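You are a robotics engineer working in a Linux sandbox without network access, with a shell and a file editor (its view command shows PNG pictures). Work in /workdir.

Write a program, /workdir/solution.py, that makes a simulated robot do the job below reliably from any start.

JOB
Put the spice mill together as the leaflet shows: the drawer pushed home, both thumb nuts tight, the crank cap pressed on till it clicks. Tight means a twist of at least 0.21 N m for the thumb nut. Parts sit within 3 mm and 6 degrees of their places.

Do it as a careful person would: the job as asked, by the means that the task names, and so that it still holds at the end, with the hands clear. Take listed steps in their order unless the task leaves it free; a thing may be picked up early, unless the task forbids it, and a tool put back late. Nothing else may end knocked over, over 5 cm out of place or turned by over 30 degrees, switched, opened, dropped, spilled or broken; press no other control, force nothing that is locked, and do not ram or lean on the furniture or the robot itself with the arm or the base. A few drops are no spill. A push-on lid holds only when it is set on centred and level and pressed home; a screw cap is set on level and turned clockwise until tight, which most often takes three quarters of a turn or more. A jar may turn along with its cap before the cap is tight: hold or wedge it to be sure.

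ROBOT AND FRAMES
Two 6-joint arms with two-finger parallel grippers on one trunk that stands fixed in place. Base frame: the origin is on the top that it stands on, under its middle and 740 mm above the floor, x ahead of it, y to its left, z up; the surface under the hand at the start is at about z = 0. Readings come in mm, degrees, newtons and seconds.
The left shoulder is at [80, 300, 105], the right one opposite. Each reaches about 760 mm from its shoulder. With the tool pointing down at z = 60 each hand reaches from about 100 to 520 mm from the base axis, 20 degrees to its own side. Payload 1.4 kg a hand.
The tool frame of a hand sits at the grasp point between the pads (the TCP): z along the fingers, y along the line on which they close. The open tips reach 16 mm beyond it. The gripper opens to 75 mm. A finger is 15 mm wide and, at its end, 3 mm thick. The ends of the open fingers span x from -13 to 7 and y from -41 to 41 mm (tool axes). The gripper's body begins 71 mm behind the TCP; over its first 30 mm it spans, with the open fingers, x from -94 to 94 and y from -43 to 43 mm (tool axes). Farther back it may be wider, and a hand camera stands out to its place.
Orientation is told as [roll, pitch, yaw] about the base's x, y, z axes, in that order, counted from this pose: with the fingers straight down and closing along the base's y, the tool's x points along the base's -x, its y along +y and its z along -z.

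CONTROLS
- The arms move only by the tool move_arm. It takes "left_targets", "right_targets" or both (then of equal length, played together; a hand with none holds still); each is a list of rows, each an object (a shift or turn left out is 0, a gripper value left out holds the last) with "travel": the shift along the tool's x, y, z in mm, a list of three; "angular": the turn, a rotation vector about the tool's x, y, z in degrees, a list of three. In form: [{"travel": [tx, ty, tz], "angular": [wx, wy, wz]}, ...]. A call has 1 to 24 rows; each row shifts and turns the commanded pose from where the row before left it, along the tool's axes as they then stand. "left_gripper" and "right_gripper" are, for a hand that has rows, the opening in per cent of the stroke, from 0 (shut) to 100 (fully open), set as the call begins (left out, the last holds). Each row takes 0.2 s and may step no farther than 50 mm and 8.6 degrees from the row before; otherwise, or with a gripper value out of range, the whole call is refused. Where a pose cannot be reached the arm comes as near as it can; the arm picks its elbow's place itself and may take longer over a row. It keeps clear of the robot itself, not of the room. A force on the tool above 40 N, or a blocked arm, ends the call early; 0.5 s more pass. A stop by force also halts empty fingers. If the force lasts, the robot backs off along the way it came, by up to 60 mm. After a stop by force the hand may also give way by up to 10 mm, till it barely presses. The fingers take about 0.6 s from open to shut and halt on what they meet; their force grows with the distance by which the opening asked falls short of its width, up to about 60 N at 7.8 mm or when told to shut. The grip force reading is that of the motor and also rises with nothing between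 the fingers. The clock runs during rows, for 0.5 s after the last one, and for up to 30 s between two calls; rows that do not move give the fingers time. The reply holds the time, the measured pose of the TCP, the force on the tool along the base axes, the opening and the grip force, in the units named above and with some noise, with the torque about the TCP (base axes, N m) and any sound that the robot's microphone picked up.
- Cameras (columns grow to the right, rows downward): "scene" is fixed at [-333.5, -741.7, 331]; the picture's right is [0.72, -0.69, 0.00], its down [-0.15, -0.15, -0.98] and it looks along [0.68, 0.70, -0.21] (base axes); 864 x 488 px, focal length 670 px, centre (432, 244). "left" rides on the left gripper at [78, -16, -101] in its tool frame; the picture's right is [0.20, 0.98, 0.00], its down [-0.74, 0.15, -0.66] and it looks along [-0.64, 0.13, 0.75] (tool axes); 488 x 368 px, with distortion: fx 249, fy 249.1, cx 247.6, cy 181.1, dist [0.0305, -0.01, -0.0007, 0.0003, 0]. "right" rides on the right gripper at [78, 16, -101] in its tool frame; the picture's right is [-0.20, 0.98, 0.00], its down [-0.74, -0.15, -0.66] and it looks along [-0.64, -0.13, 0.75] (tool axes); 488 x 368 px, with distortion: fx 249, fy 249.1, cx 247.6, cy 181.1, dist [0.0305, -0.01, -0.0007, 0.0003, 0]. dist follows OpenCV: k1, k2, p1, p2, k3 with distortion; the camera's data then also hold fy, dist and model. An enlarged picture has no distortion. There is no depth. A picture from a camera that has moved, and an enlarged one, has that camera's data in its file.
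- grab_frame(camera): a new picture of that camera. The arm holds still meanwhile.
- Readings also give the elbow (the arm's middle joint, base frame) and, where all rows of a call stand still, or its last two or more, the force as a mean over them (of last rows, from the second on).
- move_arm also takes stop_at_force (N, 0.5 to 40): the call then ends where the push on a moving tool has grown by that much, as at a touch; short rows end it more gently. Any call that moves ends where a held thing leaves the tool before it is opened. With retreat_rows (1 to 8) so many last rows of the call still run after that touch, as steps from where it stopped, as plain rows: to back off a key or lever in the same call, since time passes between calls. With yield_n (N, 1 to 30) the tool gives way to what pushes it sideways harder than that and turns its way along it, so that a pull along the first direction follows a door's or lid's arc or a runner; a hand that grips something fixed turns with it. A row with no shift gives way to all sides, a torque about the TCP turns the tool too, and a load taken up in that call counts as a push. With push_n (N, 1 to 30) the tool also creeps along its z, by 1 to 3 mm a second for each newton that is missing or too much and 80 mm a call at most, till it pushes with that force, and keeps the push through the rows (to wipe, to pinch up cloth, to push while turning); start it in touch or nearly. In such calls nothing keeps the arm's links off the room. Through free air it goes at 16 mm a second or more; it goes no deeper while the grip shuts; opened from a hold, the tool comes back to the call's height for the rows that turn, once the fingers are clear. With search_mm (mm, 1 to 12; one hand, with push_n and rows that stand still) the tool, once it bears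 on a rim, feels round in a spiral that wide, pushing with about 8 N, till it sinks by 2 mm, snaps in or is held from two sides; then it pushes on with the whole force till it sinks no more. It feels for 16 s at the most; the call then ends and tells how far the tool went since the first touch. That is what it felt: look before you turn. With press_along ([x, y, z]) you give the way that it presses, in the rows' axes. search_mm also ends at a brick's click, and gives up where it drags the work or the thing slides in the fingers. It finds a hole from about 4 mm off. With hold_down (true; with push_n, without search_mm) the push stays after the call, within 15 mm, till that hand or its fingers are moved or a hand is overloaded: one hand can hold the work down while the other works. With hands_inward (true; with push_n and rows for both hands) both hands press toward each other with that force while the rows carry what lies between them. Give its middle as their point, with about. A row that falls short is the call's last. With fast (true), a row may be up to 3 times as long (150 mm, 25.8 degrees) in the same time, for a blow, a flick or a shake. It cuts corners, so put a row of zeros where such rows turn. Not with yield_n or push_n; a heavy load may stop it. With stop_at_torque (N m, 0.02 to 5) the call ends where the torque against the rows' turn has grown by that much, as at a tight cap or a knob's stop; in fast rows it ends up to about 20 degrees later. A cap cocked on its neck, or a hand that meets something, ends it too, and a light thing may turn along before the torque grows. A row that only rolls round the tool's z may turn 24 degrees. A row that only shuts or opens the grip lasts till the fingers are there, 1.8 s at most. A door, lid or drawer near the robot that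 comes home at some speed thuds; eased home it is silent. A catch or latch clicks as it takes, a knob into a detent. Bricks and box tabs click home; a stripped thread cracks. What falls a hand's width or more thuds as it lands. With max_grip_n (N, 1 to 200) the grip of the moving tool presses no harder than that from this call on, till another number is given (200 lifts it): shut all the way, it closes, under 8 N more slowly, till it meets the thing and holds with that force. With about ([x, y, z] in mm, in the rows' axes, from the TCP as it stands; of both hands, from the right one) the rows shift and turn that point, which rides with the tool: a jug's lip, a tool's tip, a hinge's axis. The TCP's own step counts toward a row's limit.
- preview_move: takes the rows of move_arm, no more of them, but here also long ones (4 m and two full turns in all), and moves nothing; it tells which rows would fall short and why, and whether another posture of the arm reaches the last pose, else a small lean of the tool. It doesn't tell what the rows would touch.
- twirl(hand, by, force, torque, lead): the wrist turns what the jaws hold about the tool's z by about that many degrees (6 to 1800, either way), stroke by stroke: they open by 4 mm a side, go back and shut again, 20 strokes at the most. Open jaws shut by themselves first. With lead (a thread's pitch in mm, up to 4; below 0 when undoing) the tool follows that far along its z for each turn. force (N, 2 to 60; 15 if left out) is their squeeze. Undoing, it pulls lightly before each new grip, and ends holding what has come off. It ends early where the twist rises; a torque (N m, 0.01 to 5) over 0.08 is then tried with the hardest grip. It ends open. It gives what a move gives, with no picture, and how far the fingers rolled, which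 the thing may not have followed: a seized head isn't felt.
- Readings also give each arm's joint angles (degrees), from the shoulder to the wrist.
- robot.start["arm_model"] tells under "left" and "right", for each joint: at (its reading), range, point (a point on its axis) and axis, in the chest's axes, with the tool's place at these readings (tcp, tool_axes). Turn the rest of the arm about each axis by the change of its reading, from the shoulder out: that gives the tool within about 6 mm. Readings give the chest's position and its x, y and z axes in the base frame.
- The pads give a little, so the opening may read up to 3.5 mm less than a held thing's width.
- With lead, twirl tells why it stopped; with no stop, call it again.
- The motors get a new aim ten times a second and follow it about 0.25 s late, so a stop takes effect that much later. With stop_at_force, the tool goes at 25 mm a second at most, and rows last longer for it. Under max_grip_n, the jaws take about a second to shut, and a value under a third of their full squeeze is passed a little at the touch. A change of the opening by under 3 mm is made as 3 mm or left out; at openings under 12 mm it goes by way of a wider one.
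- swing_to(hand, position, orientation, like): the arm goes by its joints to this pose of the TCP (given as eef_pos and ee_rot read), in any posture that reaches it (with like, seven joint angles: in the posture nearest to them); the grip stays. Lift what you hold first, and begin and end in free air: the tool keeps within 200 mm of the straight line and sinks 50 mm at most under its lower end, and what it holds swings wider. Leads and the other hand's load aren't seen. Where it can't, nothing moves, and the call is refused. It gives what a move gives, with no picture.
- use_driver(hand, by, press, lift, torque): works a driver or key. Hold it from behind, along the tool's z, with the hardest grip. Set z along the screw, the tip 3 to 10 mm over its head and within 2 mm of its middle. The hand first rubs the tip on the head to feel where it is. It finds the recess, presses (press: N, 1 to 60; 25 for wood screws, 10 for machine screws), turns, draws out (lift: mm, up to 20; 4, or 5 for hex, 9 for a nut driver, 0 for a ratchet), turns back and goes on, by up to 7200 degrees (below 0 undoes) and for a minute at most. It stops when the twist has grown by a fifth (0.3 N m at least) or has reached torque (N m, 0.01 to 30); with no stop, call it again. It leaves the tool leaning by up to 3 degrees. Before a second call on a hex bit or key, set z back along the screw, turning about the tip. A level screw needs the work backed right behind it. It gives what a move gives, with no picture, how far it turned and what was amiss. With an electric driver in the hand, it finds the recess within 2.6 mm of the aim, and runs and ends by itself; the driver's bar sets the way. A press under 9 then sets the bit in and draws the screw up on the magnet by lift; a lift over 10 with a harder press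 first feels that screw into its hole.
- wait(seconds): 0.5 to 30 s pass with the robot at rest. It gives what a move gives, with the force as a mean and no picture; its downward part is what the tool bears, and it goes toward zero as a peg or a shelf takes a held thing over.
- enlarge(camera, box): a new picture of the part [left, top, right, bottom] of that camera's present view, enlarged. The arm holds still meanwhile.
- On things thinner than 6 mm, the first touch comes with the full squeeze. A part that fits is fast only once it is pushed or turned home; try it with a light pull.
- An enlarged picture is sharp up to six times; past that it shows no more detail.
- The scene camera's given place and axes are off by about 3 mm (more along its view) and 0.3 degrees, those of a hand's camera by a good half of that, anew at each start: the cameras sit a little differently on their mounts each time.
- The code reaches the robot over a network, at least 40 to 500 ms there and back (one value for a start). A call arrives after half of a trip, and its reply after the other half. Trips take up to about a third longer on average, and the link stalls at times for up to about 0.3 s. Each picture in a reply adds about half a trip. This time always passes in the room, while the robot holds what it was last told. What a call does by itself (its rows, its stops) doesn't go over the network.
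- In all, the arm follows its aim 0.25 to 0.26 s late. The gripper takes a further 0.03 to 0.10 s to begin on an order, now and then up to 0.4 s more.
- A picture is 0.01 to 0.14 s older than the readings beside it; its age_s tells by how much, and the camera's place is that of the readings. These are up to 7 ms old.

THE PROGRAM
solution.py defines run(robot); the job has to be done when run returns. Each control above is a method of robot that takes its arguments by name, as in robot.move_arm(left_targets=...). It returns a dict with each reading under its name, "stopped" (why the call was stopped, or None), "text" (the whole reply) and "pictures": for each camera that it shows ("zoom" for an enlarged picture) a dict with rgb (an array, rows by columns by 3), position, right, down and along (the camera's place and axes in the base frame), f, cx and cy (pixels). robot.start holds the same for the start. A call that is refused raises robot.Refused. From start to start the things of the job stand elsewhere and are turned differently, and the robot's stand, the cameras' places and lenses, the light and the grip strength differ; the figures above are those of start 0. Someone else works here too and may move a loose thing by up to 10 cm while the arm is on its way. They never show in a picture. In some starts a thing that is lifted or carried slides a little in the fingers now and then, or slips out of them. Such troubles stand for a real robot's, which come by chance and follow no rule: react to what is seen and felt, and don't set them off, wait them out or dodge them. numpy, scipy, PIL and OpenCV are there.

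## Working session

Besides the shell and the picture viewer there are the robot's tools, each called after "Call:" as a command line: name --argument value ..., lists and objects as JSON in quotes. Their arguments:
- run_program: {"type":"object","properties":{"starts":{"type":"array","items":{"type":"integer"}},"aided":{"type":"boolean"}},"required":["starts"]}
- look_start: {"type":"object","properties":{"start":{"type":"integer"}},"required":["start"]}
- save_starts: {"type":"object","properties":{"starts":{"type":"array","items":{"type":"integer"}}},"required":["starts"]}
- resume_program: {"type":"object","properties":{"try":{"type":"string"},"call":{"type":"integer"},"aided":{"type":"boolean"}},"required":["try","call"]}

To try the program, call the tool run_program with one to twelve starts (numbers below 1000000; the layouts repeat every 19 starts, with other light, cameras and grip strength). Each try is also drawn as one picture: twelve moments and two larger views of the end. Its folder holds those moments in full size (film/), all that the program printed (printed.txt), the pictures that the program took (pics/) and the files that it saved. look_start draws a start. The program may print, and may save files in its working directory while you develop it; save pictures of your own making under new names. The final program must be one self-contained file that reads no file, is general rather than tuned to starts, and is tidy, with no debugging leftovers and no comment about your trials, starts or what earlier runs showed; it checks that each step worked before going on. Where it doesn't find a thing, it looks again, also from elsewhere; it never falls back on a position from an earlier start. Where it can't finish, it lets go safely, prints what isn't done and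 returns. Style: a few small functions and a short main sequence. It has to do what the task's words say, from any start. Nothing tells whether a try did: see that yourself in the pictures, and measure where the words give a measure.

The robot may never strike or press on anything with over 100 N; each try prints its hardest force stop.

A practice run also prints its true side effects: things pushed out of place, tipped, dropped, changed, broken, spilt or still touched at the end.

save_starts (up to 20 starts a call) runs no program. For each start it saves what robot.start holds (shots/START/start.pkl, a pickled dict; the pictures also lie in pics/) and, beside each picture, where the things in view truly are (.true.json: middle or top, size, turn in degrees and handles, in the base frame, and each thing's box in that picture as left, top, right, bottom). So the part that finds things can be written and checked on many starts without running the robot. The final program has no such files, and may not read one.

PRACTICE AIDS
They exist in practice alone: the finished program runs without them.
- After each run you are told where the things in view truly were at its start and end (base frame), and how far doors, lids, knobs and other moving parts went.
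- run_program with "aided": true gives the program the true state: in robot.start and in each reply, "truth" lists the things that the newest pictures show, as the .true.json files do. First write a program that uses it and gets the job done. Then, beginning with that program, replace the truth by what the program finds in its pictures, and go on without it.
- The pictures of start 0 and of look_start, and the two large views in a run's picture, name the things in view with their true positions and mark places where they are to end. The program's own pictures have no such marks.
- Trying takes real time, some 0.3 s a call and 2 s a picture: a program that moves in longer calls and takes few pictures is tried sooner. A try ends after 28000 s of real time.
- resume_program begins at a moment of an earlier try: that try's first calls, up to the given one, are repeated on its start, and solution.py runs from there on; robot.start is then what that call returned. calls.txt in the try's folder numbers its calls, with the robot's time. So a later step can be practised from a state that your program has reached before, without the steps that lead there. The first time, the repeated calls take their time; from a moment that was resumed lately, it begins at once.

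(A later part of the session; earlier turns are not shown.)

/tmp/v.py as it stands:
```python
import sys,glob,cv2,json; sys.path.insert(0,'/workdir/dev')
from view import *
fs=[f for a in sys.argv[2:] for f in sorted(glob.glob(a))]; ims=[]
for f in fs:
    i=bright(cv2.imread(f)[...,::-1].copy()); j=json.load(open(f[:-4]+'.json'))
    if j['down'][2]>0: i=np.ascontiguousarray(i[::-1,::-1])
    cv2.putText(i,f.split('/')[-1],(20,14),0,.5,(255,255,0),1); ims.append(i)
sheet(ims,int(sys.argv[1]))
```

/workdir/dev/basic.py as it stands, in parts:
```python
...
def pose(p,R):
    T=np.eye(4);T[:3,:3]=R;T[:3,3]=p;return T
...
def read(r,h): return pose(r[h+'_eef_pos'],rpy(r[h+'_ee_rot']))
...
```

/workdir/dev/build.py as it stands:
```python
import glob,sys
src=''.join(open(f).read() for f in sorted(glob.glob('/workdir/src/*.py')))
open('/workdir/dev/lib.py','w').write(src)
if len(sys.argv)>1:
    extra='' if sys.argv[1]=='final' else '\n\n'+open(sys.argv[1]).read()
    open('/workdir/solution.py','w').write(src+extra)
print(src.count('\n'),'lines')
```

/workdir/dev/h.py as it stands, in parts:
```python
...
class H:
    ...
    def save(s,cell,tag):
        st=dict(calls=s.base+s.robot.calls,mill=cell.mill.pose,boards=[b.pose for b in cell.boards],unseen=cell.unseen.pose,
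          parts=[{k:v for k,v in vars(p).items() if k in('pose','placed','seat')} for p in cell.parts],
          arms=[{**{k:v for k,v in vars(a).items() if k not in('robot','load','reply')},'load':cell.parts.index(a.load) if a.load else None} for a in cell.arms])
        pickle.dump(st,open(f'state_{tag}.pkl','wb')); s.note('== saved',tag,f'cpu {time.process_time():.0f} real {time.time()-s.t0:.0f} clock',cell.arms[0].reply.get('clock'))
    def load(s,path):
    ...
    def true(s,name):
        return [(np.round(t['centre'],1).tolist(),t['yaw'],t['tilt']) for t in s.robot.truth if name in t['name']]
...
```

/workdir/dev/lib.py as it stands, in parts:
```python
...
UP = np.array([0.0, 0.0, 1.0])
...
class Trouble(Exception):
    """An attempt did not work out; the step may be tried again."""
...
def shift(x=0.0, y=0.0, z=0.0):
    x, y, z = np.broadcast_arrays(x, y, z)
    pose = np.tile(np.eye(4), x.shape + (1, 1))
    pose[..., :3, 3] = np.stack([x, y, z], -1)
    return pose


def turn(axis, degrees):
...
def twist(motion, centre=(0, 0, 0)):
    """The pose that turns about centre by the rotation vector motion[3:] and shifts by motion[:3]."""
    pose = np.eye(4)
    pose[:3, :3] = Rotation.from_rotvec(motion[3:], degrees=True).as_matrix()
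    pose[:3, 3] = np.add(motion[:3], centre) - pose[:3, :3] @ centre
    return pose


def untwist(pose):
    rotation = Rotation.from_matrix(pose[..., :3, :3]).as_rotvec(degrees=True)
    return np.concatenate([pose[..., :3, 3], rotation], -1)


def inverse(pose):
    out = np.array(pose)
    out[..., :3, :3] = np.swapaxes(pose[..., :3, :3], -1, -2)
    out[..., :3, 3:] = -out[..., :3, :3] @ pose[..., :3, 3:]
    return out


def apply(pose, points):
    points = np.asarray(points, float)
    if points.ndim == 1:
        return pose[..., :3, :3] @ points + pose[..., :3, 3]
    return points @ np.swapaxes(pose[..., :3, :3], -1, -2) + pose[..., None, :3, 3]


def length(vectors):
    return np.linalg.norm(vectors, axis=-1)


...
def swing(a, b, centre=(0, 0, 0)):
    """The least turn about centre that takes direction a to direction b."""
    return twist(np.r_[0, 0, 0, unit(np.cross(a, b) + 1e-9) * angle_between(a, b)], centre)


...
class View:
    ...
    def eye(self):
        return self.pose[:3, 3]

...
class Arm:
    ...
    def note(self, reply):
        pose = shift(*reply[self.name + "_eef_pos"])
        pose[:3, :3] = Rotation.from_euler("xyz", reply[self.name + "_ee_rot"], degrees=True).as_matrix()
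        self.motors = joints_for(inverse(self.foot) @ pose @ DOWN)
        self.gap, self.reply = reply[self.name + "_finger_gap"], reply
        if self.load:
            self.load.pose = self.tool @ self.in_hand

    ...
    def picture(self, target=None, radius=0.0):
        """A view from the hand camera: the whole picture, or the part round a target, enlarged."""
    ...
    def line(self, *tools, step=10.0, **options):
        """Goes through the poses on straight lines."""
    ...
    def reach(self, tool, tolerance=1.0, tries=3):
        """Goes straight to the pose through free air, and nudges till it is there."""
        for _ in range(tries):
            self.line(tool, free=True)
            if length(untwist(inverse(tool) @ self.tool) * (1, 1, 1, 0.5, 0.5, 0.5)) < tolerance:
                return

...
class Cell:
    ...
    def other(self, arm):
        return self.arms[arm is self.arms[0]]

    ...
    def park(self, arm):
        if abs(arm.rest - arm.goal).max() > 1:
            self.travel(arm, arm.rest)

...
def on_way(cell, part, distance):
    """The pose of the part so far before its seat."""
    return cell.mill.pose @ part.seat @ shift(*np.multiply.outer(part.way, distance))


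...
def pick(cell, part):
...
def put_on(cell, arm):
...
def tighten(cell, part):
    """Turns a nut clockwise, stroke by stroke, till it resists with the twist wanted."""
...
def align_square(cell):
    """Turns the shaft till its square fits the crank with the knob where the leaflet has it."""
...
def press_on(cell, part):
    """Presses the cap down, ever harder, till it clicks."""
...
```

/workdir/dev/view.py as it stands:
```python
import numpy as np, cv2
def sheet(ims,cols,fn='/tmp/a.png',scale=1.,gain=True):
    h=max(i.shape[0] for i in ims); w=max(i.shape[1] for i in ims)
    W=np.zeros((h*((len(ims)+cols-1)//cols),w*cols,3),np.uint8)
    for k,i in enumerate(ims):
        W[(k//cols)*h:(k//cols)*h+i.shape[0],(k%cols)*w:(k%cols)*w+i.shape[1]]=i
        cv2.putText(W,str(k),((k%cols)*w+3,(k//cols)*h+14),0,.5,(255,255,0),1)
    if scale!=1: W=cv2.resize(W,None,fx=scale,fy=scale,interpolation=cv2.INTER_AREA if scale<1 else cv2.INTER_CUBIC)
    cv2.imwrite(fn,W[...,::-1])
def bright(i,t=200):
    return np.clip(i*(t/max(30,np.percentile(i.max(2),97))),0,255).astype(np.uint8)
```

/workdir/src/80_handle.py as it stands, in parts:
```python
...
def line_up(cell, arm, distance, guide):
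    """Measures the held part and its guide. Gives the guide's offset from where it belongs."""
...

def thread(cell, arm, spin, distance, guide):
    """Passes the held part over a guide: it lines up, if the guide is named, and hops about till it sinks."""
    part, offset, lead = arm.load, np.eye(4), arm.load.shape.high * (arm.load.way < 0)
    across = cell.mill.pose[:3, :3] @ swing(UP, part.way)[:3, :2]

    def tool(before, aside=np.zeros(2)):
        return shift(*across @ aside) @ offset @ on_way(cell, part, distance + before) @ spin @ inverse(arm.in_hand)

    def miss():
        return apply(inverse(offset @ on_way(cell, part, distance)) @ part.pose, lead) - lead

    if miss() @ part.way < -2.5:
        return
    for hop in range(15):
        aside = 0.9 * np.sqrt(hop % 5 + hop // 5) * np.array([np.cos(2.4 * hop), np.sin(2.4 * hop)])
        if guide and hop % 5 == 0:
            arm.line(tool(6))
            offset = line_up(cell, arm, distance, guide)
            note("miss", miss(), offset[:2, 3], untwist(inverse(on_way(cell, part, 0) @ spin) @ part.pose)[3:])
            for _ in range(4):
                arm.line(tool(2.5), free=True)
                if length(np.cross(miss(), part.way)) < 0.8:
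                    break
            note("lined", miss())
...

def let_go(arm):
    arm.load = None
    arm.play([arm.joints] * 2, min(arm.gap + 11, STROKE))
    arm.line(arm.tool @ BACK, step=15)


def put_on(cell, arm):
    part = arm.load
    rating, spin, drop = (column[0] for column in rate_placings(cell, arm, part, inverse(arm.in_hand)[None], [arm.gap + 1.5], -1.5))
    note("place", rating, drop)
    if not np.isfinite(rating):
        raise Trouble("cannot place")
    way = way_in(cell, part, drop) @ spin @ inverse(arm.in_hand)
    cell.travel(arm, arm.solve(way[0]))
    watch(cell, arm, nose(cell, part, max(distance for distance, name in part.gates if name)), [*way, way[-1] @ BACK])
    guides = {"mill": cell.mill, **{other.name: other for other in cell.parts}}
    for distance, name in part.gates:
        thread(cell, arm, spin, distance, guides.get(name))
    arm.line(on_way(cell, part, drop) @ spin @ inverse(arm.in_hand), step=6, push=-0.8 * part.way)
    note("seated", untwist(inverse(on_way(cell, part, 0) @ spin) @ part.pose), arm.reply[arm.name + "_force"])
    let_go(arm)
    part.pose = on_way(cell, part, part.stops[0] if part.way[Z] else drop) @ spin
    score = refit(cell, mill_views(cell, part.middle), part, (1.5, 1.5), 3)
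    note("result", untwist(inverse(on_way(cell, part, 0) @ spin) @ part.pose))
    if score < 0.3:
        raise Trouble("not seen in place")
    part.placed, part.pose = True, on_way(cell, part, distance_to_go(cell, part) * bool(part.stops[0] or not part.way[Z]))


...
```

Call:
resume_program --try "022_start3" --call 296 --aided true

```text
start 3: the program ran to its end; ended at 659 s after 43 calls; force stops 0; side effects: none; picture: runs/034_start3/film.png
truly, at the start (base frame, mm): spice drawer middle [311.0, 249.0, 35.0], turned -173.0 degrees; brass bush middle [244.0, 164.0, 21.0], turned 32.0 degrees; burr shaft middle [504.0, 207.0, 78.0], turned 145.0 degrees; ring burr middle [454.0, 339.0, 31.0], turned 116.0 degrees; copper hopper middle [358.0, 142.0, 36.0], turned 109.0 degrees; black pillar middle [465.0, -374.0, 48.0], turned -90.0 degrees; black pillar middle [465.0, -434.0, 48.0], turned -90.0 degrees; bridge bar middle [265.0, -325.0, 24.0], turned -90.0 degrees; white spacer middle [365.0, -446.0, 19.0], turned 159.0 degrees; red grind ring middle [216.0, -303.0, 15.0], turned -52.0 degrees; mill crank middle [400.0, -314.0, 41.0], turned -90.0 degrees; thumb nut middle [479.0, -247.0, 19.0], turned 161.0 degrees; thumb nut middle [447.0, -298.0, 19.0], turned -18.0 degrees; red crank cap middle [308.0, -456.0, 21.0], turned 112.0 degrees; cream burr board middle [368.0, 251.0, 14.0], turned -87.0 degrees; cream parts board middle [365.0, -355.0, 13.0], turned -90.0 degrees
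truly, at the end (base frame, mm): spice drawer middle [360.0, -40.0, 35.0], turned -92.0 degrees; burr shaft middle [388.0, -40.0, 133.0], turned 134.0 degrees; ring burr middle [388.0, -40.0, 91.0], turned 89.0 degrees; copper hopper middle [388.0, -41.0, 128.0], turned 59.0 degrees; black pillar middle [389.0, 9.0, 116.0], turned -91.0 degrees; black pillar middle [387.0, -88.0, 116.0], turned -1.0 degrees; bridge bar middle [388.0, -40.0, 157.0], turned -91.0 degrees; white spacer middle [387.0, -41.0, 168.0], turned -121.0 degrees; red grind ring middle [215.0, -303.0, 14.0], turned -55.0 degrees; mill crank middle [400.0, -314.0, 41.0], turned -90.0 degrees; thumb nut middle [478.0, -247.0, 19.0], turned 161.0 degrees; thumb nut middle [447.0, -298.0, 19.0], turned -18.0 degrees; red crank cap middle [308.0, -456.0, 21.0], turned 112.0 degrees; cream parts board middle [365.0, -354.0, 13.0], turned -90.0 degrees; cream burr board middle [368.0, 251.0, 14.0], turned -87.0 degrees
```

```bash
cd /workdir/runs/034_start3; grep -v -E ' (slid|anchor|mill) ' notes.txt | cut -c1-230
```

```text
296 pick spacer right 19.03 [ 0.7 -0.1 -0.7] -0.74
300 fit spacer 0.64 [-1.5 0.2 0.4 -0.2 -0.1 -0. ]
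302 fit spacer 0.67 [-0.5 0.2 0.1 -0.1 -0.1 0. ]
306 at grasp [ 0.1 -0.4 0.  0.1 -0.2 0.1] [ 9.3 0. 18.5]
307 gripped 16.80 18.00 53.10 [ 0.3 -1.3 -0.2 0.2 -0.2 0.1]
309 fit spacer 0.69 [-1.1 0.2 0.2 0. -0.  0.1]
309 place 6.47 0
314 fit spacer 0.37 [ 0.6 1.1 -0.4 -0.3 0. -0. ]
314 fit shaft 0.47 [-0.1 -0.1 0.4 0.1 0. -0. ]
314 miss [1.9 0.8 4.4] [-1.9 -0.7] [ 0.1 -0.4 0.1]
317 lined [-0.1 0.3 3.1]
318 hop 0 39 [ 0.9 0. -6. ] [1.6 0.2 1.3]
319 hop 0 29 [ 1.1 1.7 -0.5] [1.2 0.3 1.9]
320 hop 1 29 [ 1.6 1.8 -0.6] [ 0.7 -0.1 2.5]
321 hop 2 29 [-0.4 -0.5 -5.5] [0.8 0. 0.9]
322 hop 0 22 [ 0.2 -0.6 -5.9] [0.1 0.5 1.2]
323 seated [ 0.2 -0.4 -0.3 -0.2 -0.5 0. ] [ 1.9 -0.3 2.4]
327 fit spacer 0.56 [-2.8 -0.4 0.2 -0.4 -0.5 0. ]
327 result [ 2.3 -1.3 0.2 0.6 -0.1 -0.5]
327 == saved 11a cpu 9 real 86 clock 611.40
327 == saved 11 cpu 9 real 86 clock 611.40
327 pick ring right 16.34 [ 0.4 0.5 -0.8] -0.59
331 fit ring 0.22 [ 0.8 0.5 -0.4 -0.4 0.3 0. ]
333 fit ring 0.25 [-0.1 -0.  0. -0.1 0. -0. ]
337 at grasp [-0.4 1. -2.1 -0.1 0.2 0.4] [ 7.1 -0. 19.2]
338 gripped 25.80 34.00 12.40 [-0.8 -3. -1.5 0.5 0. -0.6]
338 TROUBLE the ring is not between the fingers
```

```bash
cd /workdir; cat > dev/t13.py <<'E'
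def run(robot):
    import sys,traceback,pickle; sys.path.insert(0,'/workdir/dev')
    import h
    H=h.H(globals(),robot); cell=H.load('/workdir/runs/034_start3/state_11.pkl')
    t=[t for t in pickle.load(open('/workdir/dev/truth_3.pkl','rb')) if 'grind' in t['name']][0]; p=cell.part('ring'); note(t['tilt'])
    p.pose=twist((0,0,0,0,-t['tilt'],0),p.middle)@p.pose
    for i,part in list(enumerate(cell.parts))[11:]:
        try:
            if part.name=='crank': align_square(cell); H.save(cell,'sq'); note(str(H.true('shaft')))
            put_on(cell,pick(cell,part)); H.save(cell,f'{i+1}a')
            if part.name=='nut': tighten(cell,part)
            if part.name=='cap': press_on(cell,part)
        except Trouble as e:
            note('TROUBLE',e); break
        H.save(cell,str(i+1))
    for arm in cell.arms: arm.picture(); cell.park(arm)
E
python3 dev/build.py dev/t13.py; python3 -c "import solution"
```

```text
1277 lines
```

Call:
resume_program --try "034_start3" --call 327 --aided true

```text
start 3: the program ran to its end; ended at 782 s after 72 calls; force stops 0; side effects: mill crank is still touched; picture: runs/035_start3/film.png
truly, at the start (base frame, mm): spice drawer middle [311.0, 249.0, 35.0], turned -173.0 degrees; brass bush middle [244.0, 164.0, 21.0], turned 32.0 degrees; burr shaft middle [504.0, 207.0, 78.0], turned 145.0 degrees; ring burr middle [454.0, 339.0, 31.0], turned 116.0 degrees; copper hopper middle [358.0, 142.0, 36.0], turned 109.0 degrees; black pillar middle [465.0, -374.0, 48.0], turned -90.0 degrees; black pillar middle [465.0, -434.0, 48.0], turned -90.0 degrees; bridge bar middle [265.0, -325.0, 24.0], turned -90.0 degrees; white spacer middle [365.0, -446.0, 19.0], turned 159.0 degrees; red grind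 ring middle [216.0, -303.0, 15.0], turned -52.0 degrees; mill crank middle [400.0, -314.0, 41.0], turned -90.0 degrees; thumb nut middle [479.0, -247.0, 19.0], turned 161.0 degrees; thumb nut middle [447.0, -298.0, 19.0], turned -18.0 degrees; red crank cap middle [308.0, -456.0, 21.0], turned 112.0 degrees; cream burr board middle [368.0, 251.0, 14.0], turned -87.0 degrees; cream parts board middle [365.0, -355.0, 13.0], turned -90.0 degrees
truly, at the end (base frame, mm): spice drawer middle [359.0, -39.0, 35.0], turned -90.0 degrees; burr shaft middle [387.0, -38.0, 133.0], turned 130.0 degrees; ring burr middle [386.0, -39.0, 91.0], turned 90.0 degrees; copper hopper middle [387.0, -38.0, 128.0], turned 59.0 degrees; black pillar middle [386.0, 10.0, 116.0], turned -45.0 degrees; black pillar middle [387.0, -86.0, 116.0], turned 8.0 degrees; bridge bar middle [387.0, -38.0, 157.0], turned -90.0 degrees; white spacer middle [387.0, -37.0, 168.0], turned -119.0 degrees; red grind ring middle [387.0, -37.0, 179.0], turned 129.0 degrees; mill crank middle [244.0, -388.0, 302.0], turned 154.0 degrees; thumb nut middle [478.0, -247.0, 19.0], turned 161.0 degrees; thumb nut middle [447.0, -298.0, 19.0], turned -18.0 degrees; red crank cap middle [308.0, -456.0, 21.0], turned 112.0 degrees; cream parts board middle [365.0, -355.0, 13.0], turned -90.0 degrees; cream burr board middle [368.0, 251.0, 14.0], turned -87.0 degrees
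```

```bash
cd /workdir/runs/035_start3; grep -v -E ' (slid|anchor|mill) ' notes.txt | cut -c1-230
```

```text
327 43
327 pick ring right 11.38 [-0.2 0.1 -1. ] 0.20
331 fit ring 0.57 [-0.7 0.  2.6 -0.7 1. -0.6]
333 fit ring 0.61 [-0.  0.  0.3 -0.2 0.1 -0.3]
337 at grasp [ 0.7 0.2 0.1 0.1 0.2 -0.1] [-6.2 0. 17.1]
338 gripped 31.30 34.00 54.90 [ 0.8 -0. -0.  0.  0.2 -0.2]
340 fit ring 0.61 [-0.2 0.1 0.2 -0.6 0.9 -0.5]
340 place 4.60 0
347 fit ring 0.38 [ 0.3 0.1 -0.8 -0.6 -0.4 -0. ]
347 fit shaft 0.23 [-0.  0.6 -0.6 -0.5 0. -0. ]
347 miss [1.7 2.7 4.2] [-1.9 0.4] [ 0.2 0.8 -0. ]
348 lined [0.1 0.6 1.6]
349 hop 0 25 [-0.8 1.2 -5.8] [ 0.1 -0.1 1.3]
350 hop 0 15 [-1.8 1.6 -5.2] [-0.5 0.5 0.3]
351 hop 0 8 [-1.6 1.5 -3.9] [-0.7 -0.8 0.6]
352 seated [ 1.5 -0.6 0.2 -0.1 0.3 0.3] [-0.6 0.5 2.7]
356 fit ring 0.37 [-1.8 -0.7 0.1 -0.2 -0.7 0. ]
356 result [-0.  2.6 0.1 -0.5 0.5 0.2]
356 == saved 12a cpu 6 real 80 clock 673.60
356 == saved 12 cpu 6 real 80 clock 673.60
358 square -1.00 [23.8 24.6 25.4 25.9 26.7 27.6 30. 32.8 35.8 37.8 38.3 38.3 38.6 38.4 38.3 38.6 39.2 37.6 41.7 43.6 47.3 49.8 50.4 48.3 44.4 42. 39.6 36.6 32.9 30.3 28.1 26.8 25.7
 24.7 24. 23.9 23.3 22.3 21.7 21.9 21.7 21.8 22. 22.5 23.1]
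360 square -1.00 [32. 32.6 32.9 32.7 32.6 32.9 33.5 34. 34.7 36.1 36.1 36. 36.1 38.1 38.8 40. 41.8 43.8 48.3 54.1 60.7 64.8 65.4 62.2 55.4 48.1 44.4 41.9 38.7 35.5 34.5 32.3 30.2
 32.2 32.2 31.6 30.1 29.9 31.2 31.9 32.9 32.2 30.9 30.4 30.1]
360 yaw -1.00
360 == saved sq cpu 8 real 91 clock 695.10
360 [([388.0, -40.0, 133.0], 134.0, 0)]
360 pick crank right 10.76 [ 0.  0.7 -0.7] -0.67
364 fit crank 0.55 [ 0.7 -1.  0.4 -0. -0.1 -0.4]
366 fit crank 0.59 [-0.3 -0.6 0.1 0. -0.4 0.6]
368 at grasp [ 0.5 -0.4 -0.  0.1 0.1 -0.1] [ 7.5 0. 18.2]
369 gripped 21.20 22.00 48.80 [ 0.4 -0.3 0.2 -0.  0. -0.1]
371 fit crank 0.61 [ 0. -0.1 -0.1 0.4 -0.  0.2]
371 place 3.48 0
376 fit crank 0.47 [ 0.9 2. -0.8 -0.2 0.6 0.1]
376 fit shaft 0.41 [ 0.1 -0.8 0.3 0.7 0.1 0. ]
376 miss [2.3 1.3 5. ] [-1.7 -1.2] [-0.  0.6 0.1]
378 lined [0.2 0.1 2.1]
379 hop 0 16 [ 0.3 -0.1 -5. ] [1.8 0.3 1.8]
380 hop 0 6 [1.1 1.2 2.3] [0.8 0.5 2.6]
381 hop 1 6 [0.7 1.4 2.3] [ 1.2 -0.1 3.1]
382 hop 2 6 [1.6 0.7 2.4] [2. 0.7 3. ]
383 hop 3 6 [1.1 2. 2.2] [1. 0.3 2.9]
384 hop 4 6 [0.7 1.2 2.3] [2. 0.2 4.1]
385 hop 5 6 [1.6 0.8 2.2] [1.3 0.8 2.6]
386 hop 6 6 [1. 1.9 2.1] [1.6 1.2 4. ]
387 hop 7 6 [1.6 0.8 2.1] [1.8 0.1 3.5]
388 hop 8 6 [1.5 0.9 2.1] [0.9 0.9 2.3]
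389 hop 9 6 [0.8 1.7 2.4] [ 2. -0.3 2.5]
390 hop 10 6 [2.2 0.6 2.1] [ 1.8 -0.1 2.4]
391 hop 11 6 [1.4 1.6 2.1] [1.1 0.3 2.9]
392 hop 12 6 [1. 0.5 2.3] [1.4 0.8 2.4]
393 hop 13 6 [2.1 0.9 2.2] [1.6 1. 3.6]
394 hop 14 6 [1.2 1.8 2.3] [0.9 0.3 3.5]
394 TROUBLE the crank does not go on
```

```bash
cd /workdir/runs/035_start3; python3 - <<'E'
import cv2,numpy as np
ims=[cv2.imread(f) for f in ['fit0358_square.jpg','fit0360_square.jpg','fit0376_crank.jpg','fit0376_shaft.jpg']]
print([i.shape for i in ims])
cv2.imwrite('/tmp/a.png',np.vstack([np.hstack(ims[:2]),ims[2],ims[3]]))
E
```

```text
[(372, 488, 3), (372, 488, 3), (372, 976, 3), (372, 976, 3)]
```

View /tmp/a.png

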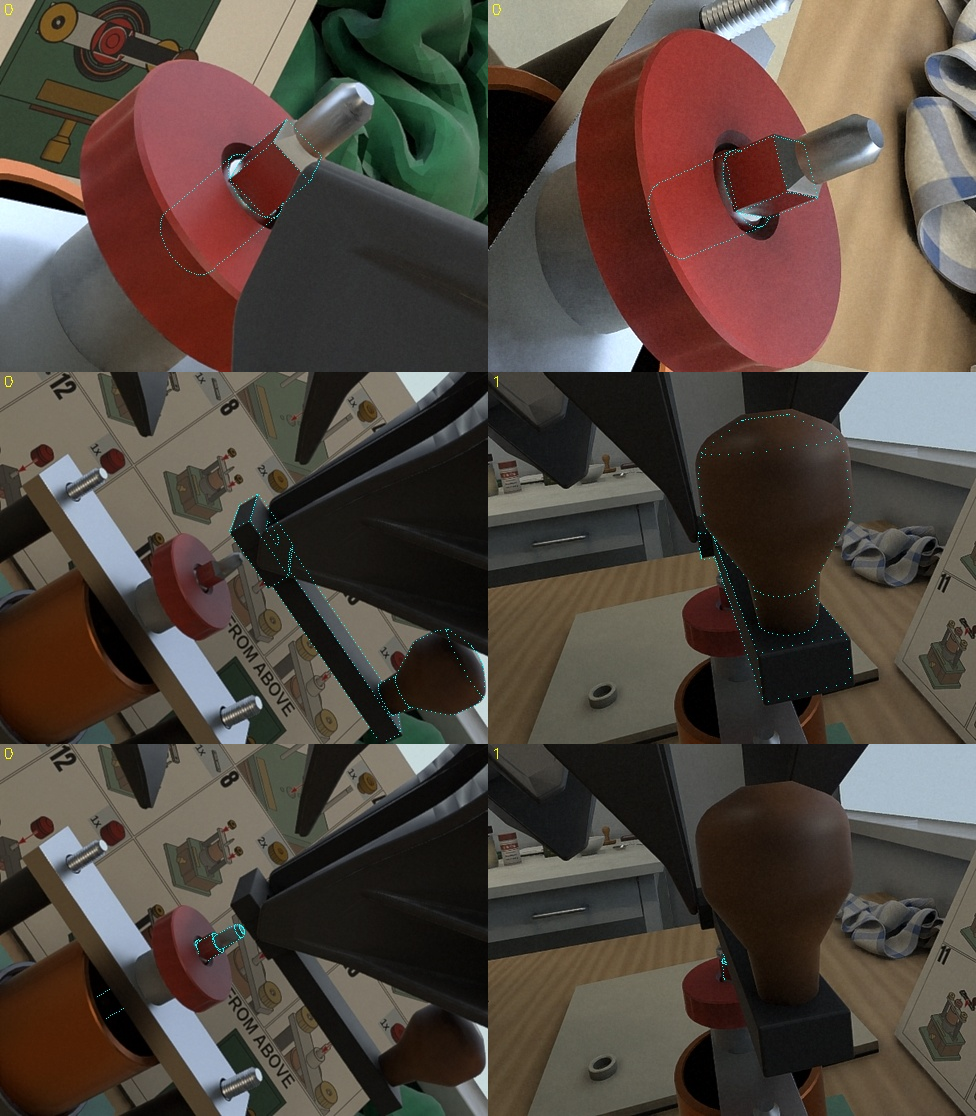

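```bash
cd /workdir; python3 - <<'E'
f='src/80_handle.py'; s=open(f).read()
s=s.replace('''        if miss() @ part.way < -2.5:
            return
    raise Trouble(f"the {part.name} does not go on")''','''        if miss() @ part.way < -2.5:
            return
        if hop < 2: note("stall", views=[a.picture(part.pose[:3, 3], 35) for a in cell.arms], part=part, pose=part.pose)
        if hop == 2: raise Trouble("x")
    raise Trouble(f"the {part.name} does not go on")''')
open(f,'w').write(s)
E
sed -i 's/for arm in cell.arms: arm.picture(); cell.park(arm)/pass/' dev/t13.py; python3 dev/build.py dev/t13.py; python3 -c "import solution"
```

```text
1279 lines
```

Call:
resume_program --try "034_start3" --call 327 --aided true

```text
start 3: the program ran to its end; ended at 748 s after 59 calls; force stops 0; side effects: mill crank is still touched; picture: runs/036_start3/film.png
truly, at the start (base frame, mm): spice drawer middle [311.0, 249.0, 35.0], turned -173.0 degrees; brass bush middle [244.0, 164.0, 21.0], turned 32.0 degrees; burr shaft middle [504.0, 207.0, 78.0], turned 145.0 degrees; ring burr middle [454.0, 339.0, 31.0], turned 116.0 degrees; copper hopper middle [358.0, 142.0, 36.0], turned 109.0 degrees; black pillar middle [465.0, -374.0, 48.0], turned -90.0 degrees; black pillar middle [465.0, -434.0, 48.0], turned -90.0 degrees; bridge bar middle [265.0, -325.0, 24.0], turned -90.0 degrees; white spacer middle [365.0, -446.0, 19.0], turned 159.0 degrees; red grind ring middle [216.0, -303.0, 15.0], turned -52.0 degrees; mill crank middle [400.0, -314.0, 41.0], turned -90.0 degrees; thumb nut middle [479.0, -247.0, 19.0], turned 161.0 degrees; thumb nut middle [447.0, -298.0, 19.0], turned -18.0 degrees; red crank cap middle [308.0,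 -456.0, 21.0], turned 112.0 degrees; cream burr board middle [368.0, 251.0, 14.0], turned -87.0 degrees; cream parts board middle [365.0, -355.0, 13.0], turned -90.0 degrees
truly, at the end (base frame, mm): spice drawer middle [360.0, -40.0, 35.0], turned -92.0 degrees; burr shaft middle [389.0, -39.0, 133.0], turned 134.0 degrees; ring burr middle [388.0, -40.0, 91.0], turned 89.0 degrees; copper hopper middle [388.0, -41.0, 128.0], turned 59.0 degrees; black pillar middle [389.0, 9.0, 116.0], turned -91.0 degrees; black pillar middle [387.0, -88.0, 116.0], turned -1.0 degrees; bridge bar middle [389.0, -40.0, 157.0], turned -91.0 degrees; white spacer middle [389.0, -39.0, 168.0], turned -123.0 degrees; red grind ring middle [389.0, -39.0, 179.0], turned 129.0 degrees; mill crank middle [391.0, -73.0, 212.0], turned -89.0 degrees; red crank cap middle [308.0, -456.0, 21.0], turned 112.0 degrees; mill body middle [371.0, -40.0, 87.0], turned -91.0 degrees; mill leaflet middle [634.0, -60.0, 133.0], turned -91.0 degrees; cream burr board middle [368.0, 251.0, 14.0], turned -87.0 degrees; cream parts board middle [365.0, -355.0, 13.0], turned -90.0 degrees
```

```bash
cd /workdir/runs/036_start3; grep -v -E ' (slid) ' notes.txt | cut -c1-130 | tail -22; python3 - <<'E'
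import cv2,numpy as np,glob
ims=[cv2.imread(f) for f in sorted(glob.glob('fit*crank.jpg'))[-2:]]
cv2.imwrite('/tmp/a.png',cv2.resize(np.vstack(ims),None,fx=1.4,fy=1.4))
E
```

```text
361 [([388.0, -40.0, 133.0], 134.0, 0)]
361 pick crank right 10.80 [ 0.  0.7 -0.7] -0.67
365 fit crank 0.55 [-0.3 -1.1 0.7 -0.1 0.4 0.2]
367 fit crank 0.60 [-0.2 -0.3 0.1 0.2 -0.7 -0. ]
369 at grasp [-0.6 -0.5 -0.2 0.2 -0.2 -0.3] [ 7.5 0. 18.2]
370 gripped 21.20 22.00 48.70 [-0.6 -0.6 -0.2 0.2 -0.2 -0.3]
372 fit crank 0.61 [ 0.1 0.  0.1 -0.1 0.1 -0.2]
372 place 4.81 0
377 mill 0.54 [ 2.8 1.8 0. -0. -0. -0. ]
377 anchor 0.62 [-0.4 0.1 0.3 -0. -0. -0. ]
377 anchor 0.44 [-2.3 0.2 -0.  0.  0.1 -0. ]
377 fit crank 0.50 [ 2.3 1.8 -0.3 -0.2 -0.1 0.1]
377 fit shaft 0.49 [-0.1 -0.6 0.3 0.5 -0.1 0. ]
377 miss [1.4 2.3 8.7] [-2.3 -1. ] [ 0. -0.5 0.2]
378 lined [-0.1 0.6 5.1]
379 hop 0 16 [ 0.  0.6 -3.9] [2.1 0.3 2.1]
380 hop 0 6 [1. 2. 2.3] [1. 0.4 2.6]
382 stall
383 hop 1 6 [1.5 1.2 2.3] [1.4 0. 1.8]
385 stall
386 hop 2 6 [0.6 2. 2.3] [1.8 1.1 2.1]
386 TROUBLE x
```

View /tmp/a.png

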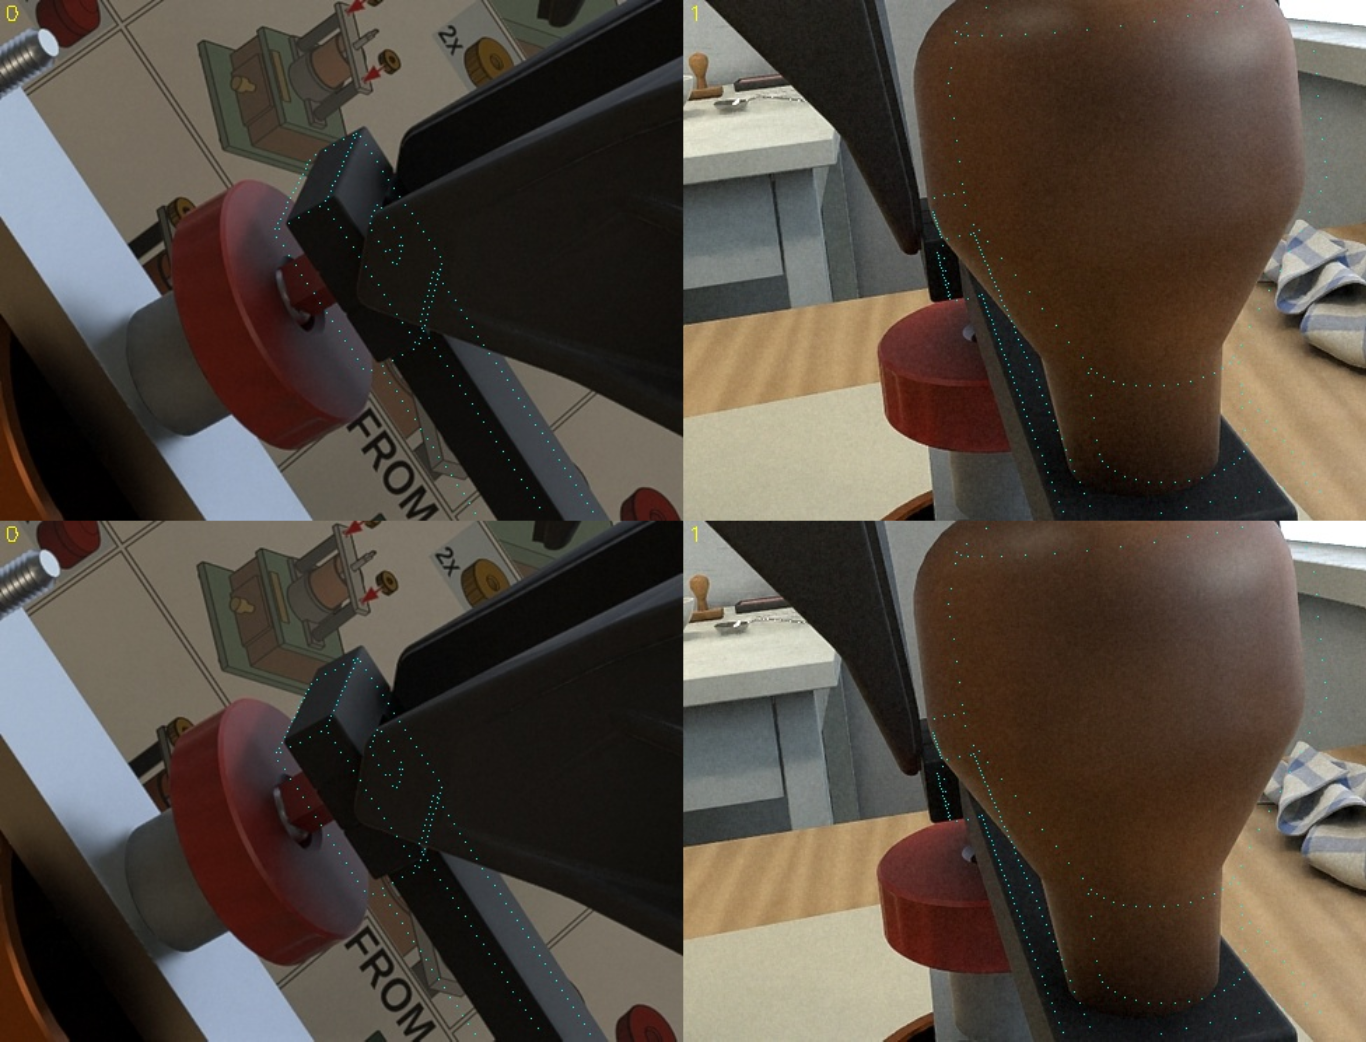

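```bash
cd /workdir; python3 - <<'E'
f='src/80_handle.py'; s=open(f).read()
s=s.replace('''        if hop < 2: note("stall", views=[a.picture(part.pose[:3, 3], 35) for a in cell.arms], part=part, pose=part.pose)
        if hop == 2: raise Trouble("x")
''','''        if hop == 0 and distance == 6: raise Trouble("x")
''')
open(f,'w').write(s)
E
cat > dev/t14.py <<'E'
def run(robot):
    import sys,traceback,pickle; sys.path.insert(0,'/workdir/dev')
    import h
    H=h.H(globals(),robot); cell=H.load('/workdir/runs/036_start3/state_sq.pkl'); part=cell.part('crank')
    try: put_on(cell,pick(cell,part))
    except Trouble as e: note('TROUBLE',e)
    H.save(cell,'stall'); arm=cell.arms[1]; other=cell.arms[0]
    rel=lambda:untwist(inverse(on_way(cell,part,0))@part.pose)
    c=rel()[:2]-(0.3,0.5)
    T=lambda z,xy,a=0:on_way(cell,part,z)@shift(*xy)@turn(Z,a)@inverse(arm.in_hand)
    for k in range(9):
        xy=c+0.45*np.sqrt(k)*np.array([np.cos(2.4*k),np.sin(2.4*k)])
        arm.reach(T(11,xy),0.7); a=rel(); arm.line(T(2,xy),step=2.5); note('xy',xy,a,rel(),arm.reply['right_force'])
        if rel()[2]<5: return
    for a in (-8,8,-16,-24,-32,-40,-48,16,24,32,40):
        try: arm.reach(T(11,c,a),0.7); arm.line(T(2,c,a),step=2.5)
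        except Trouble as e: note(a,e); continue
        other.picture(part.pose[:3,3],35); note('yaw',a,rel(),arm.reply['right_force'],str(H.true('shaft')),str(H.true('mill crank')))
        if rel()[2]<5: return
    arm.reach(T(11,c)); arm.line(T(6,c))
    for f in (4,8,12,16,20):
        arm.line(T(6,c),push=-f*UP); note('push',f,rel(),arm.reply['right_force'])
E
python3 dev/build.py dev/t14.py; python3 -c "import solution"
```

```text
1278 lines
```

Call:
resume_program --try "036_start3" --call 361 --aided true

```text
start 3: the program ran to its end; ended at 831 s after 85 calls; force stops 0; side effects: mill crank is still touched; picture: runs/037_start3/film.png
truly, at the start (base frame, mm): spice drawer middle [311.0, 249.0, 35.0], turned -173.0 degrees; brass bush middle [244.0, 164.0, 21.0], turned 32.0 degrees; burr shaft middle [504.0, 207.0, 78.0], turned 145.0 degrees; ring burr middle [454.0, 339.0, 31.0], turned 116.0 degrees; copper hopper middle [358.0, 142.0, 36.0], turned 109.0 degrees; black pillar middle [465.0, -374.0, 48.0], turned -90.0 degrees; black pillar middle [465.0, -434.0, 48.0], turned -90.0 degrees; bridge bar middle [265.0, -325.0, 24.0], turned -90.0 degrees; white spacer middle [365.0, -446.0, 19.0], turned 159.0 degrees; red grind ring middle [216.0, -303.0, 15.0], turned -52.0 degrees; mill crank middle [400.0, -314.0, 41.0], turned -90.0 degrees; thumb nut middle [479.0, -247.0, 19.0], turned 161.0 degrees; thumb nut middle [447.0, -298.0, 19.0], turned -18.0 degrees; red crank cap middle [308.0, -456.0, 21.0], turned 112.0 degrees; cream burr board middle [368.0, 251.0, 14.0], turned -87.0 degrees; cream parts board middle [365.0, -355.0, 13.0], turned -90.0 degrees
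truly, at the end (base frame, mm): spice drawer middle [360.0, -39.0, 35.0], turned -92.0 degrees; burr shaft middle [388.0, -39.0, 133.0], turned 134.0 degrees; ring burr middle [388.0, -40.0, 91.0], turned 89.0 degrees; copper hopper middle [388.0, -41.0, 128.0], turned 59.0 degrees; black pillar middle [389.0, 9.0, 116.0], turned -91.0 degrees; black pillar middle [387.0, -88.0, 116.0], turned -1.0 degrees; bridge bar middle [389.0, -39.0, 157.0], turned -91.0 degrees; white spacer middle [389.0, -38.0, 168.0], turned -121.0 degrees; red grind ring middle [389.0, -38.0, 179.0], turned 131.0 degrees; mill crank middle [389.0, -73.0, 211.0], turned -90.0 degrees; red crank cap middle [308.0, -456.0, 21.0], turned 112.0 degrees; mill body middle [371.0, -40.0, 87.0], turned -91.0 degrees; mill leaflet middle [634.0, -60.0, 133.0], turned -91.0 degrees; cream burr board middle [368.0, 251.0, 14.0], turned -87.0 degrees; cream parts board middle [365.0, -355.0, 13.0], turned -90.0 degrees
```

```bash
cd /workdir/runs/037_start3; grep -v -E ' (slid) ' notes.txt | cut -c1-190 | tail -n +12
```

```text
379 fit shaft 0.43 [-0.3 -0.3 0.2 0.3 -0.2 0. ]
379 miss [3.4 1.9 6.2] [-2.7 -0.4] [-0.3 -0.2 0.1]
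381 lined [0.5 0.4 2.7]
382 hop 0 16 [ 1.6 -0.4 -5.5] [1.8 0.5 1. ]
383 hop 0 6 [1.8 1.4 2.2] [2.5 0.3 3.7]
383 TROUBLE x
383 == saved stall cpu 5 real 45 clock 733.40
387 xy [1.5 0.9] [ 1.4 0.9 11.9 -0.  0.  0. ] [ 1.6 1.5 8.1 0.7 -0.7 -0. ] [1.2 0.5 3.2]
390 xy [1.1 1.2] [ 1.5 1.4 10.6 0.2 -0.  0. ] [ 1.3 2.  8.2 0.5 -0.5 0.1] [2.4 0.4 2.9]
392 xy [1.5 0.2] [ 1.7 0.7 10.9 -0.1 0.1 0.1] [ 2.  1.1 8.1 0.6 -0.6 0. ] [2.2 0.7 2.7]
394 xy [1.9 1.5] [ 1.4 1.6 10.7 -0.2 0.3 0.1] [ 2.  2.1 8.2 0.4 -0.5 0.2] [0.9 1.3 4.1]
396 xy [0.6 0.7] [ 1.  0.7 11.1 0.1 -0.1 -0.1] [ 2.  1.5 8.  0.6 -0.7 -0.1] [ 1.8 -0.2 3.3]
400 xy [2.3 0.3] [ 1.8 0.7 12.4 0.1 0.1 -0.1] [ 1.2 2.7 7.9 0.8 -0.3 0.2] [ 1.3 -0.1 4.3]
403 xy [1.2 1.9] [ 1.4 2.1 10.5 -0.1 0.1 0.1] [ 0.7 3.2 8.1 0.4 -0.7 0.2] [ 1.4 -0.2 3. ]
407 xy [ 0.9 -0.2] [ 0.4 0.2 10.8 0.1 -0.  0.1] [ 2.2 0.9 8.2 0.9 -1.  0. ] [3.3 1. 2.6]
411 xy [2.6 1.3] [ 1.9 1.2 10.8 0.1 0.3 0.1] [ 1.6 2.  7.9 0.6 -0.4 0. ] [1.7 0. 2. ]
415 yaw -8 [ 1.5 2.3 7.9 0.6 -0.8 -7.8] [ 2.1 -0.1 1.9] [([389.0, -39.0, 134.0], 134.0, 2)] [([387.0, -72.0, 212.0], -98.0, 1)]
420 yaw 8 [ 0.8 1.3 7.4 0.5 -0.3 7.8] [ 1.7 -0.1 2.5] [([389.0, -39.0, 133.0], 134.0, 1)] [([396.0, -73.0, 212.0], -82.0, 1)]
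423 yaw -16 [ 0.9  2.9  7.9  0.7 -0.5 -15.7] [1.6 0.1 1.6] [([389.0, -39.0, 134.0], 134.0, 2)] [([382.0, -71.0, 212.0], -106.0, 1)]
428 yaw -24 [ 0.7  2.1  7.6  0.5 -0.5 -23.9] [ 1.5 -0.1 1.8] [([389.0, -39.0, 133.0], 134.0, 1)] [([377.0, -71.0, 212.0], -114.0, 1)]
433 yaw -32 [ 0.5  2.5  7.6  0.6 -0.2 -31.7] [1.6 0.2 3.7] [([389.0, -39.0, 134.0], 134.0, 2)] [([373.0, -68.0, 212.0], -122.0, 1)]
436 yaw -40 [ 0.5  2.4  7.  0.5 -0.3 -39.9] [0. 0.5 2.8] [([389.0, -39.0, 133.0], 134.0, 2)] [([369.0, -66.0, 211.0], -130.0, 1)]
439 yaw -48 [ 0.6  2.2  6.7  0.5 -0.3 -47.8] [0.3 0.7 2.6] [([389.0, -39.0, 134.0], 134.0, 2)] [([365.0, -62.0, 211.0], -138.0, 1)]
439 16 the right arm cannot reach that far
439 24 the right arm cannot reach that far
439 32 the right arm cannot reach that far
439 40 the right arm cannot reach that far
442 push 4 [ 1.3 0.5 6.9 0.2 0. -0.1] [-0.7 0.3 4.1]
443 push 8 [ 0.3 1.2 5.7 -0.2 0.3 0.2] [-2.8 -2.  5.7]
444 push 12 [-1.2 0.9 4.5 0.1 0.8 -0.1] [ 0.9 -0.1 11.4]
445 push 16 [-1.  1.  2.9 -0.1 0.9 0.2] [-1.7 -1.1 12. ]
446 push 20 [-1.5 -0.4 2.7 -0.3 1.2 -0.1] [ 0. -1. 14.1]
```

```bash
cd /workdir/runs/037_start3; ls pics | grep png | tail -12; python3 /tmp/v.py 3 $(ls pics/*.png | tail -6)
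```

```text
413_zoom.png
415_zoom.png
422_zoom.png
426_zoom.png
427_zoom.png
465_zoom.png
470_zoom.png
473_zoom.png
478_zoom.png
483_zoom.png
486_zoom.png
489_zoom.png
```

View /tmp/a.png

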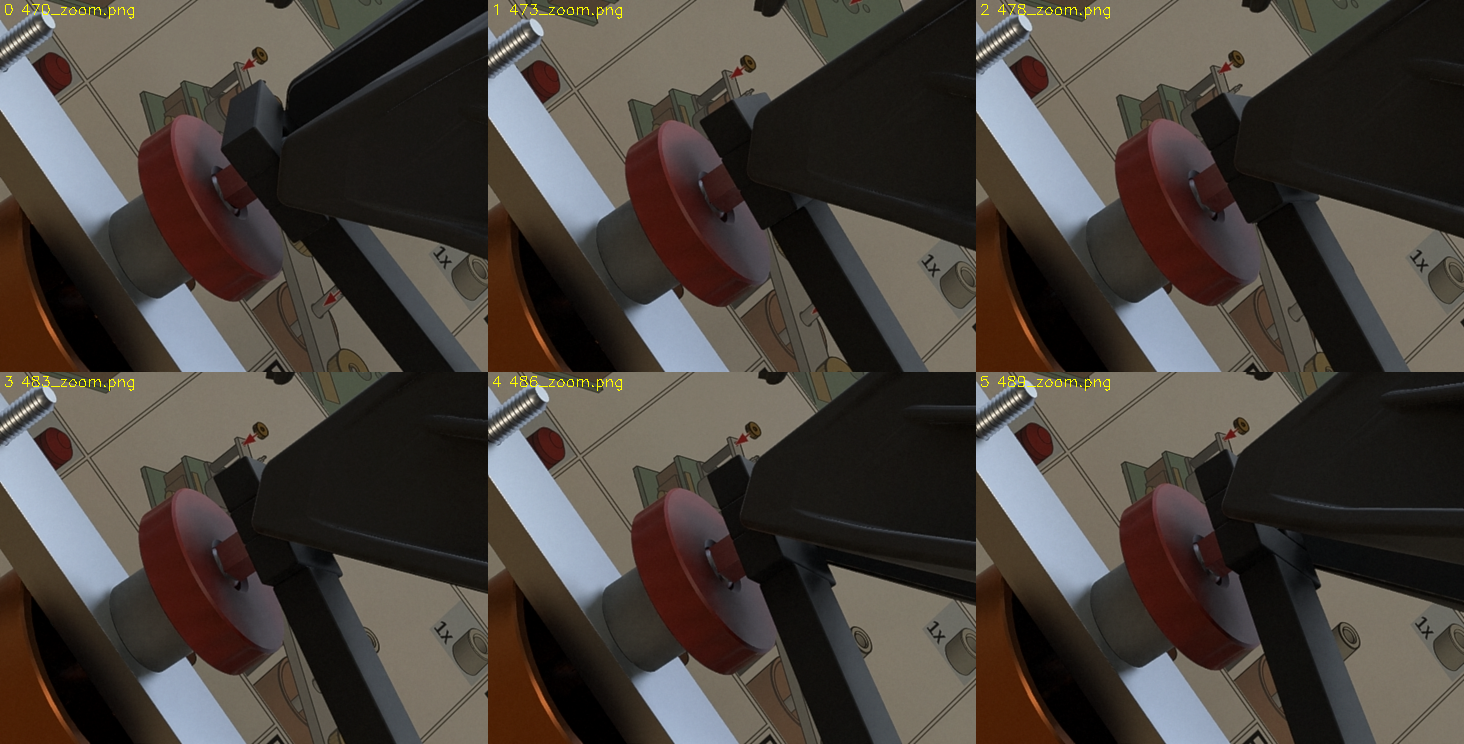

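```bash
cd /workdir; python3 - <<'E'
f='src/80_handle.py'; s=open(f).read()
a=s.index('def thread('); b=s.index('def let_go')
s=s[:a]+'''def thread(cell, arm, spin, distance, guide, offset):
    """Passes the held part over a guide: it lines up, if the guide is named, and hops about till it sinks.

    offset is how far the part is kept from its way in; the offset that worked is given back.
    """
    part, lead = arm.load, arm.load.shape.high * (arm.load.way < 0)
    across, depth = cell.mill.pose[:3, :3] @ swing(UP, part.way)[:3, :2], -min(5.5, distance + 2)

    def tool(before, aside=(0, 0), yaw=0.0):
        return shift(*across @ aside) @ offset @ on_way(cell, part, distance + before) @ turn(Z, yaw) @ spin @ inverse(arm.in_hand)

    def miss():
        return apply(inverse(offset @ on_way(cell, part, distance)) @ part.pose, lead) - lead

    for hop in range(15):
        if miss() @ part.way < -2.5:
            return offset
        aside = 0.9 * np.sqrt(hop % 5 + hop // 5) * np.array([np.cos(2.4 * hop), np.sin(2.4 * hop)])
        if guide and hop % 5 == 0:
            arm.line(tool(6))
            offset = line_up(cell, arm, distance, guide)
            note("miss", miss(), offset[:2, 3], untwist(inverse(on_way(cell, part, 0) @ spin) @ part.pose)[3:])
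            for _ in range(4):
                arm.line(tool(2.5), free=True)
                if length(np.cross(miss(), part.way)) < 0.8:
                    break
            note("lined", miss())
        wiggle = [tool(depth, 2.2 * np.sin((2 * t + hop, 3 * t)), 4 * np.sin(t)) for t in np.arange(0, 6.3, 0.35) if hop and not guide]
        arm.line(tool(3, aside), tool(depth, aside), *wiggle, step=2.5 if guide else 6)
        note("hop", hop, distance, miss(), arm.reply[arm.name + "_force"])
    raise Trouble(f"the {part.name} does not go on")


'''+s[b:]
s=s.replace('''    for distance, name in part.gates:
        thread(cell, arm, spin, distance, guides.get(name))
    arm.line(on_way(cell, part, drop) @''','''    offset = np.eye(4)
    for distance, name in part.gates:
        offset = thread(cell, arm, spin, distance, guides.get(name), offset)
    arm.line(offset @ on_way(cell, part, drop) @''')
open(f,'w').write(s)
E
cat > dev/t13.py <<'E'
def run(robot):
    import sys,traceback,pickle; sys.path.insert(0,'/workdir/dev')
    import h
    H=h.H(globals(),robot); cell=H.load('/workdir/runs/036_start3/state_sq.pkl')
    for i,part in list(enumerate(cell.parts))[12:]:
        try:
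            put_on(cell,pick(cell,part)); H.save(cell,f'{i+1}a')
            if part.name=='cap': press_on(cell,part)
        except Trouble as e:
            note('TROUBLE',e); break
        H.save(cell,str(i+1))
    for arm in cell.arms: arm.picture(part.middle,30)
E
python3 dev/build.py dev/t13.py; python3 -c "import solution"
```

```text
1280 lines
```

Call:
resume_program --try "036_start3" --call 361 --aided true

```text
start 3: the program ran to its end; ended at 817 s after 36 calls; force stops 0; side effects: mill crank is still touched; picture: runs/038_start3/film.png
truly, at the start (base frame, mm): spice drawer middle [311.0, 249.0, 35.0], turned -173.0 degrees; brass bush middle [244.0, 164.0, 21.0], turned 32.0 degrees; burr shaft middle [504.0, 207.0, 78.0], turned 145.0 degrees; ring burr middle [454.0, 339.0, 31.0], turned 116.0 degrees; copper hopper middle [358.0, 142.0, 36.0], turned 109.0 degrees; black pillar middle [465.0, -374.0, 48.0], turned -90.0 degrees; black pillar middle [465.0, -434.0, 48.0], turned -90.0 degrees; bridge bar middle [265.0, -325.0, 24.0], turned -90.0 degrees; white spacer middle [365.0, -446.0, 19.0], turned 159.0 degrees; red grind ring middle [216.0, -303.0, 15.0], turned -52.0 degrees; mill crank middle [400.0, -314.0, 41.0], turned -90.0 degrees; thumb nut middle [479.0, -247.0, 19.0], turned 161.0 degrees; thumb nut middle [447.0, -298.0, 19.0], turned -18.0 degrees; red crank cap middle [308.0, -456.0, 21.0], turned 112.0 degrees; cream burr board middle [368.0, 251.0, 14.0], turned -87.0 degrees; cream parts board middle [365.0, -355.0, 13.0], turned -90.0 degrees
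truly, at the end (base frame, mm): spice drawer middle [360.0, -39.0, 35.0], turned -92.0 degrees; burr shaft middle [389.0, -39.0, 133.0], turned 134.0 degrees; ring burr middle [388.0, -40.0, 91.0], turned 89.0 degrees; copper hopper middle [388.0, -41.0, 128.0], turned 59.0 degrees; black pillar middle [389.0, 9.0, 116.0], turned -91.0 degrees; black pillar middle [387.0, -88.0, 116.0], turned -1.0 degrees; bridge bar middle [389.0, -39.0, 157.0], turned -91.0 degrees; white spacer middle [389.0, -38.0, 168.0], turned -127.0 degrees; red grind ring middle [389.0, -38.0, 179.0], turned 125.0 degrees; mill crank middle [389.0, -74.0, 211.0], turned -91.0 degrees; thumb nut middle [447.0, -298.0, 19.0], turned -18.0 degrees; red crank cap middle [308.0, -456.0, 21.0], turned 112.0 degrees; mill body middle [371.0, -40.0, 87.0], turned -91.0 degrees; mill leaflet middle [634.0, -60.0, 133.0], turned -91.0 degrees; cream burr board middle [368.0, 251.0, 14.0], turned -87.0 degrees; cream parts board middle [365.0, -355.0, 13.0], turned -90.0 degrees
```

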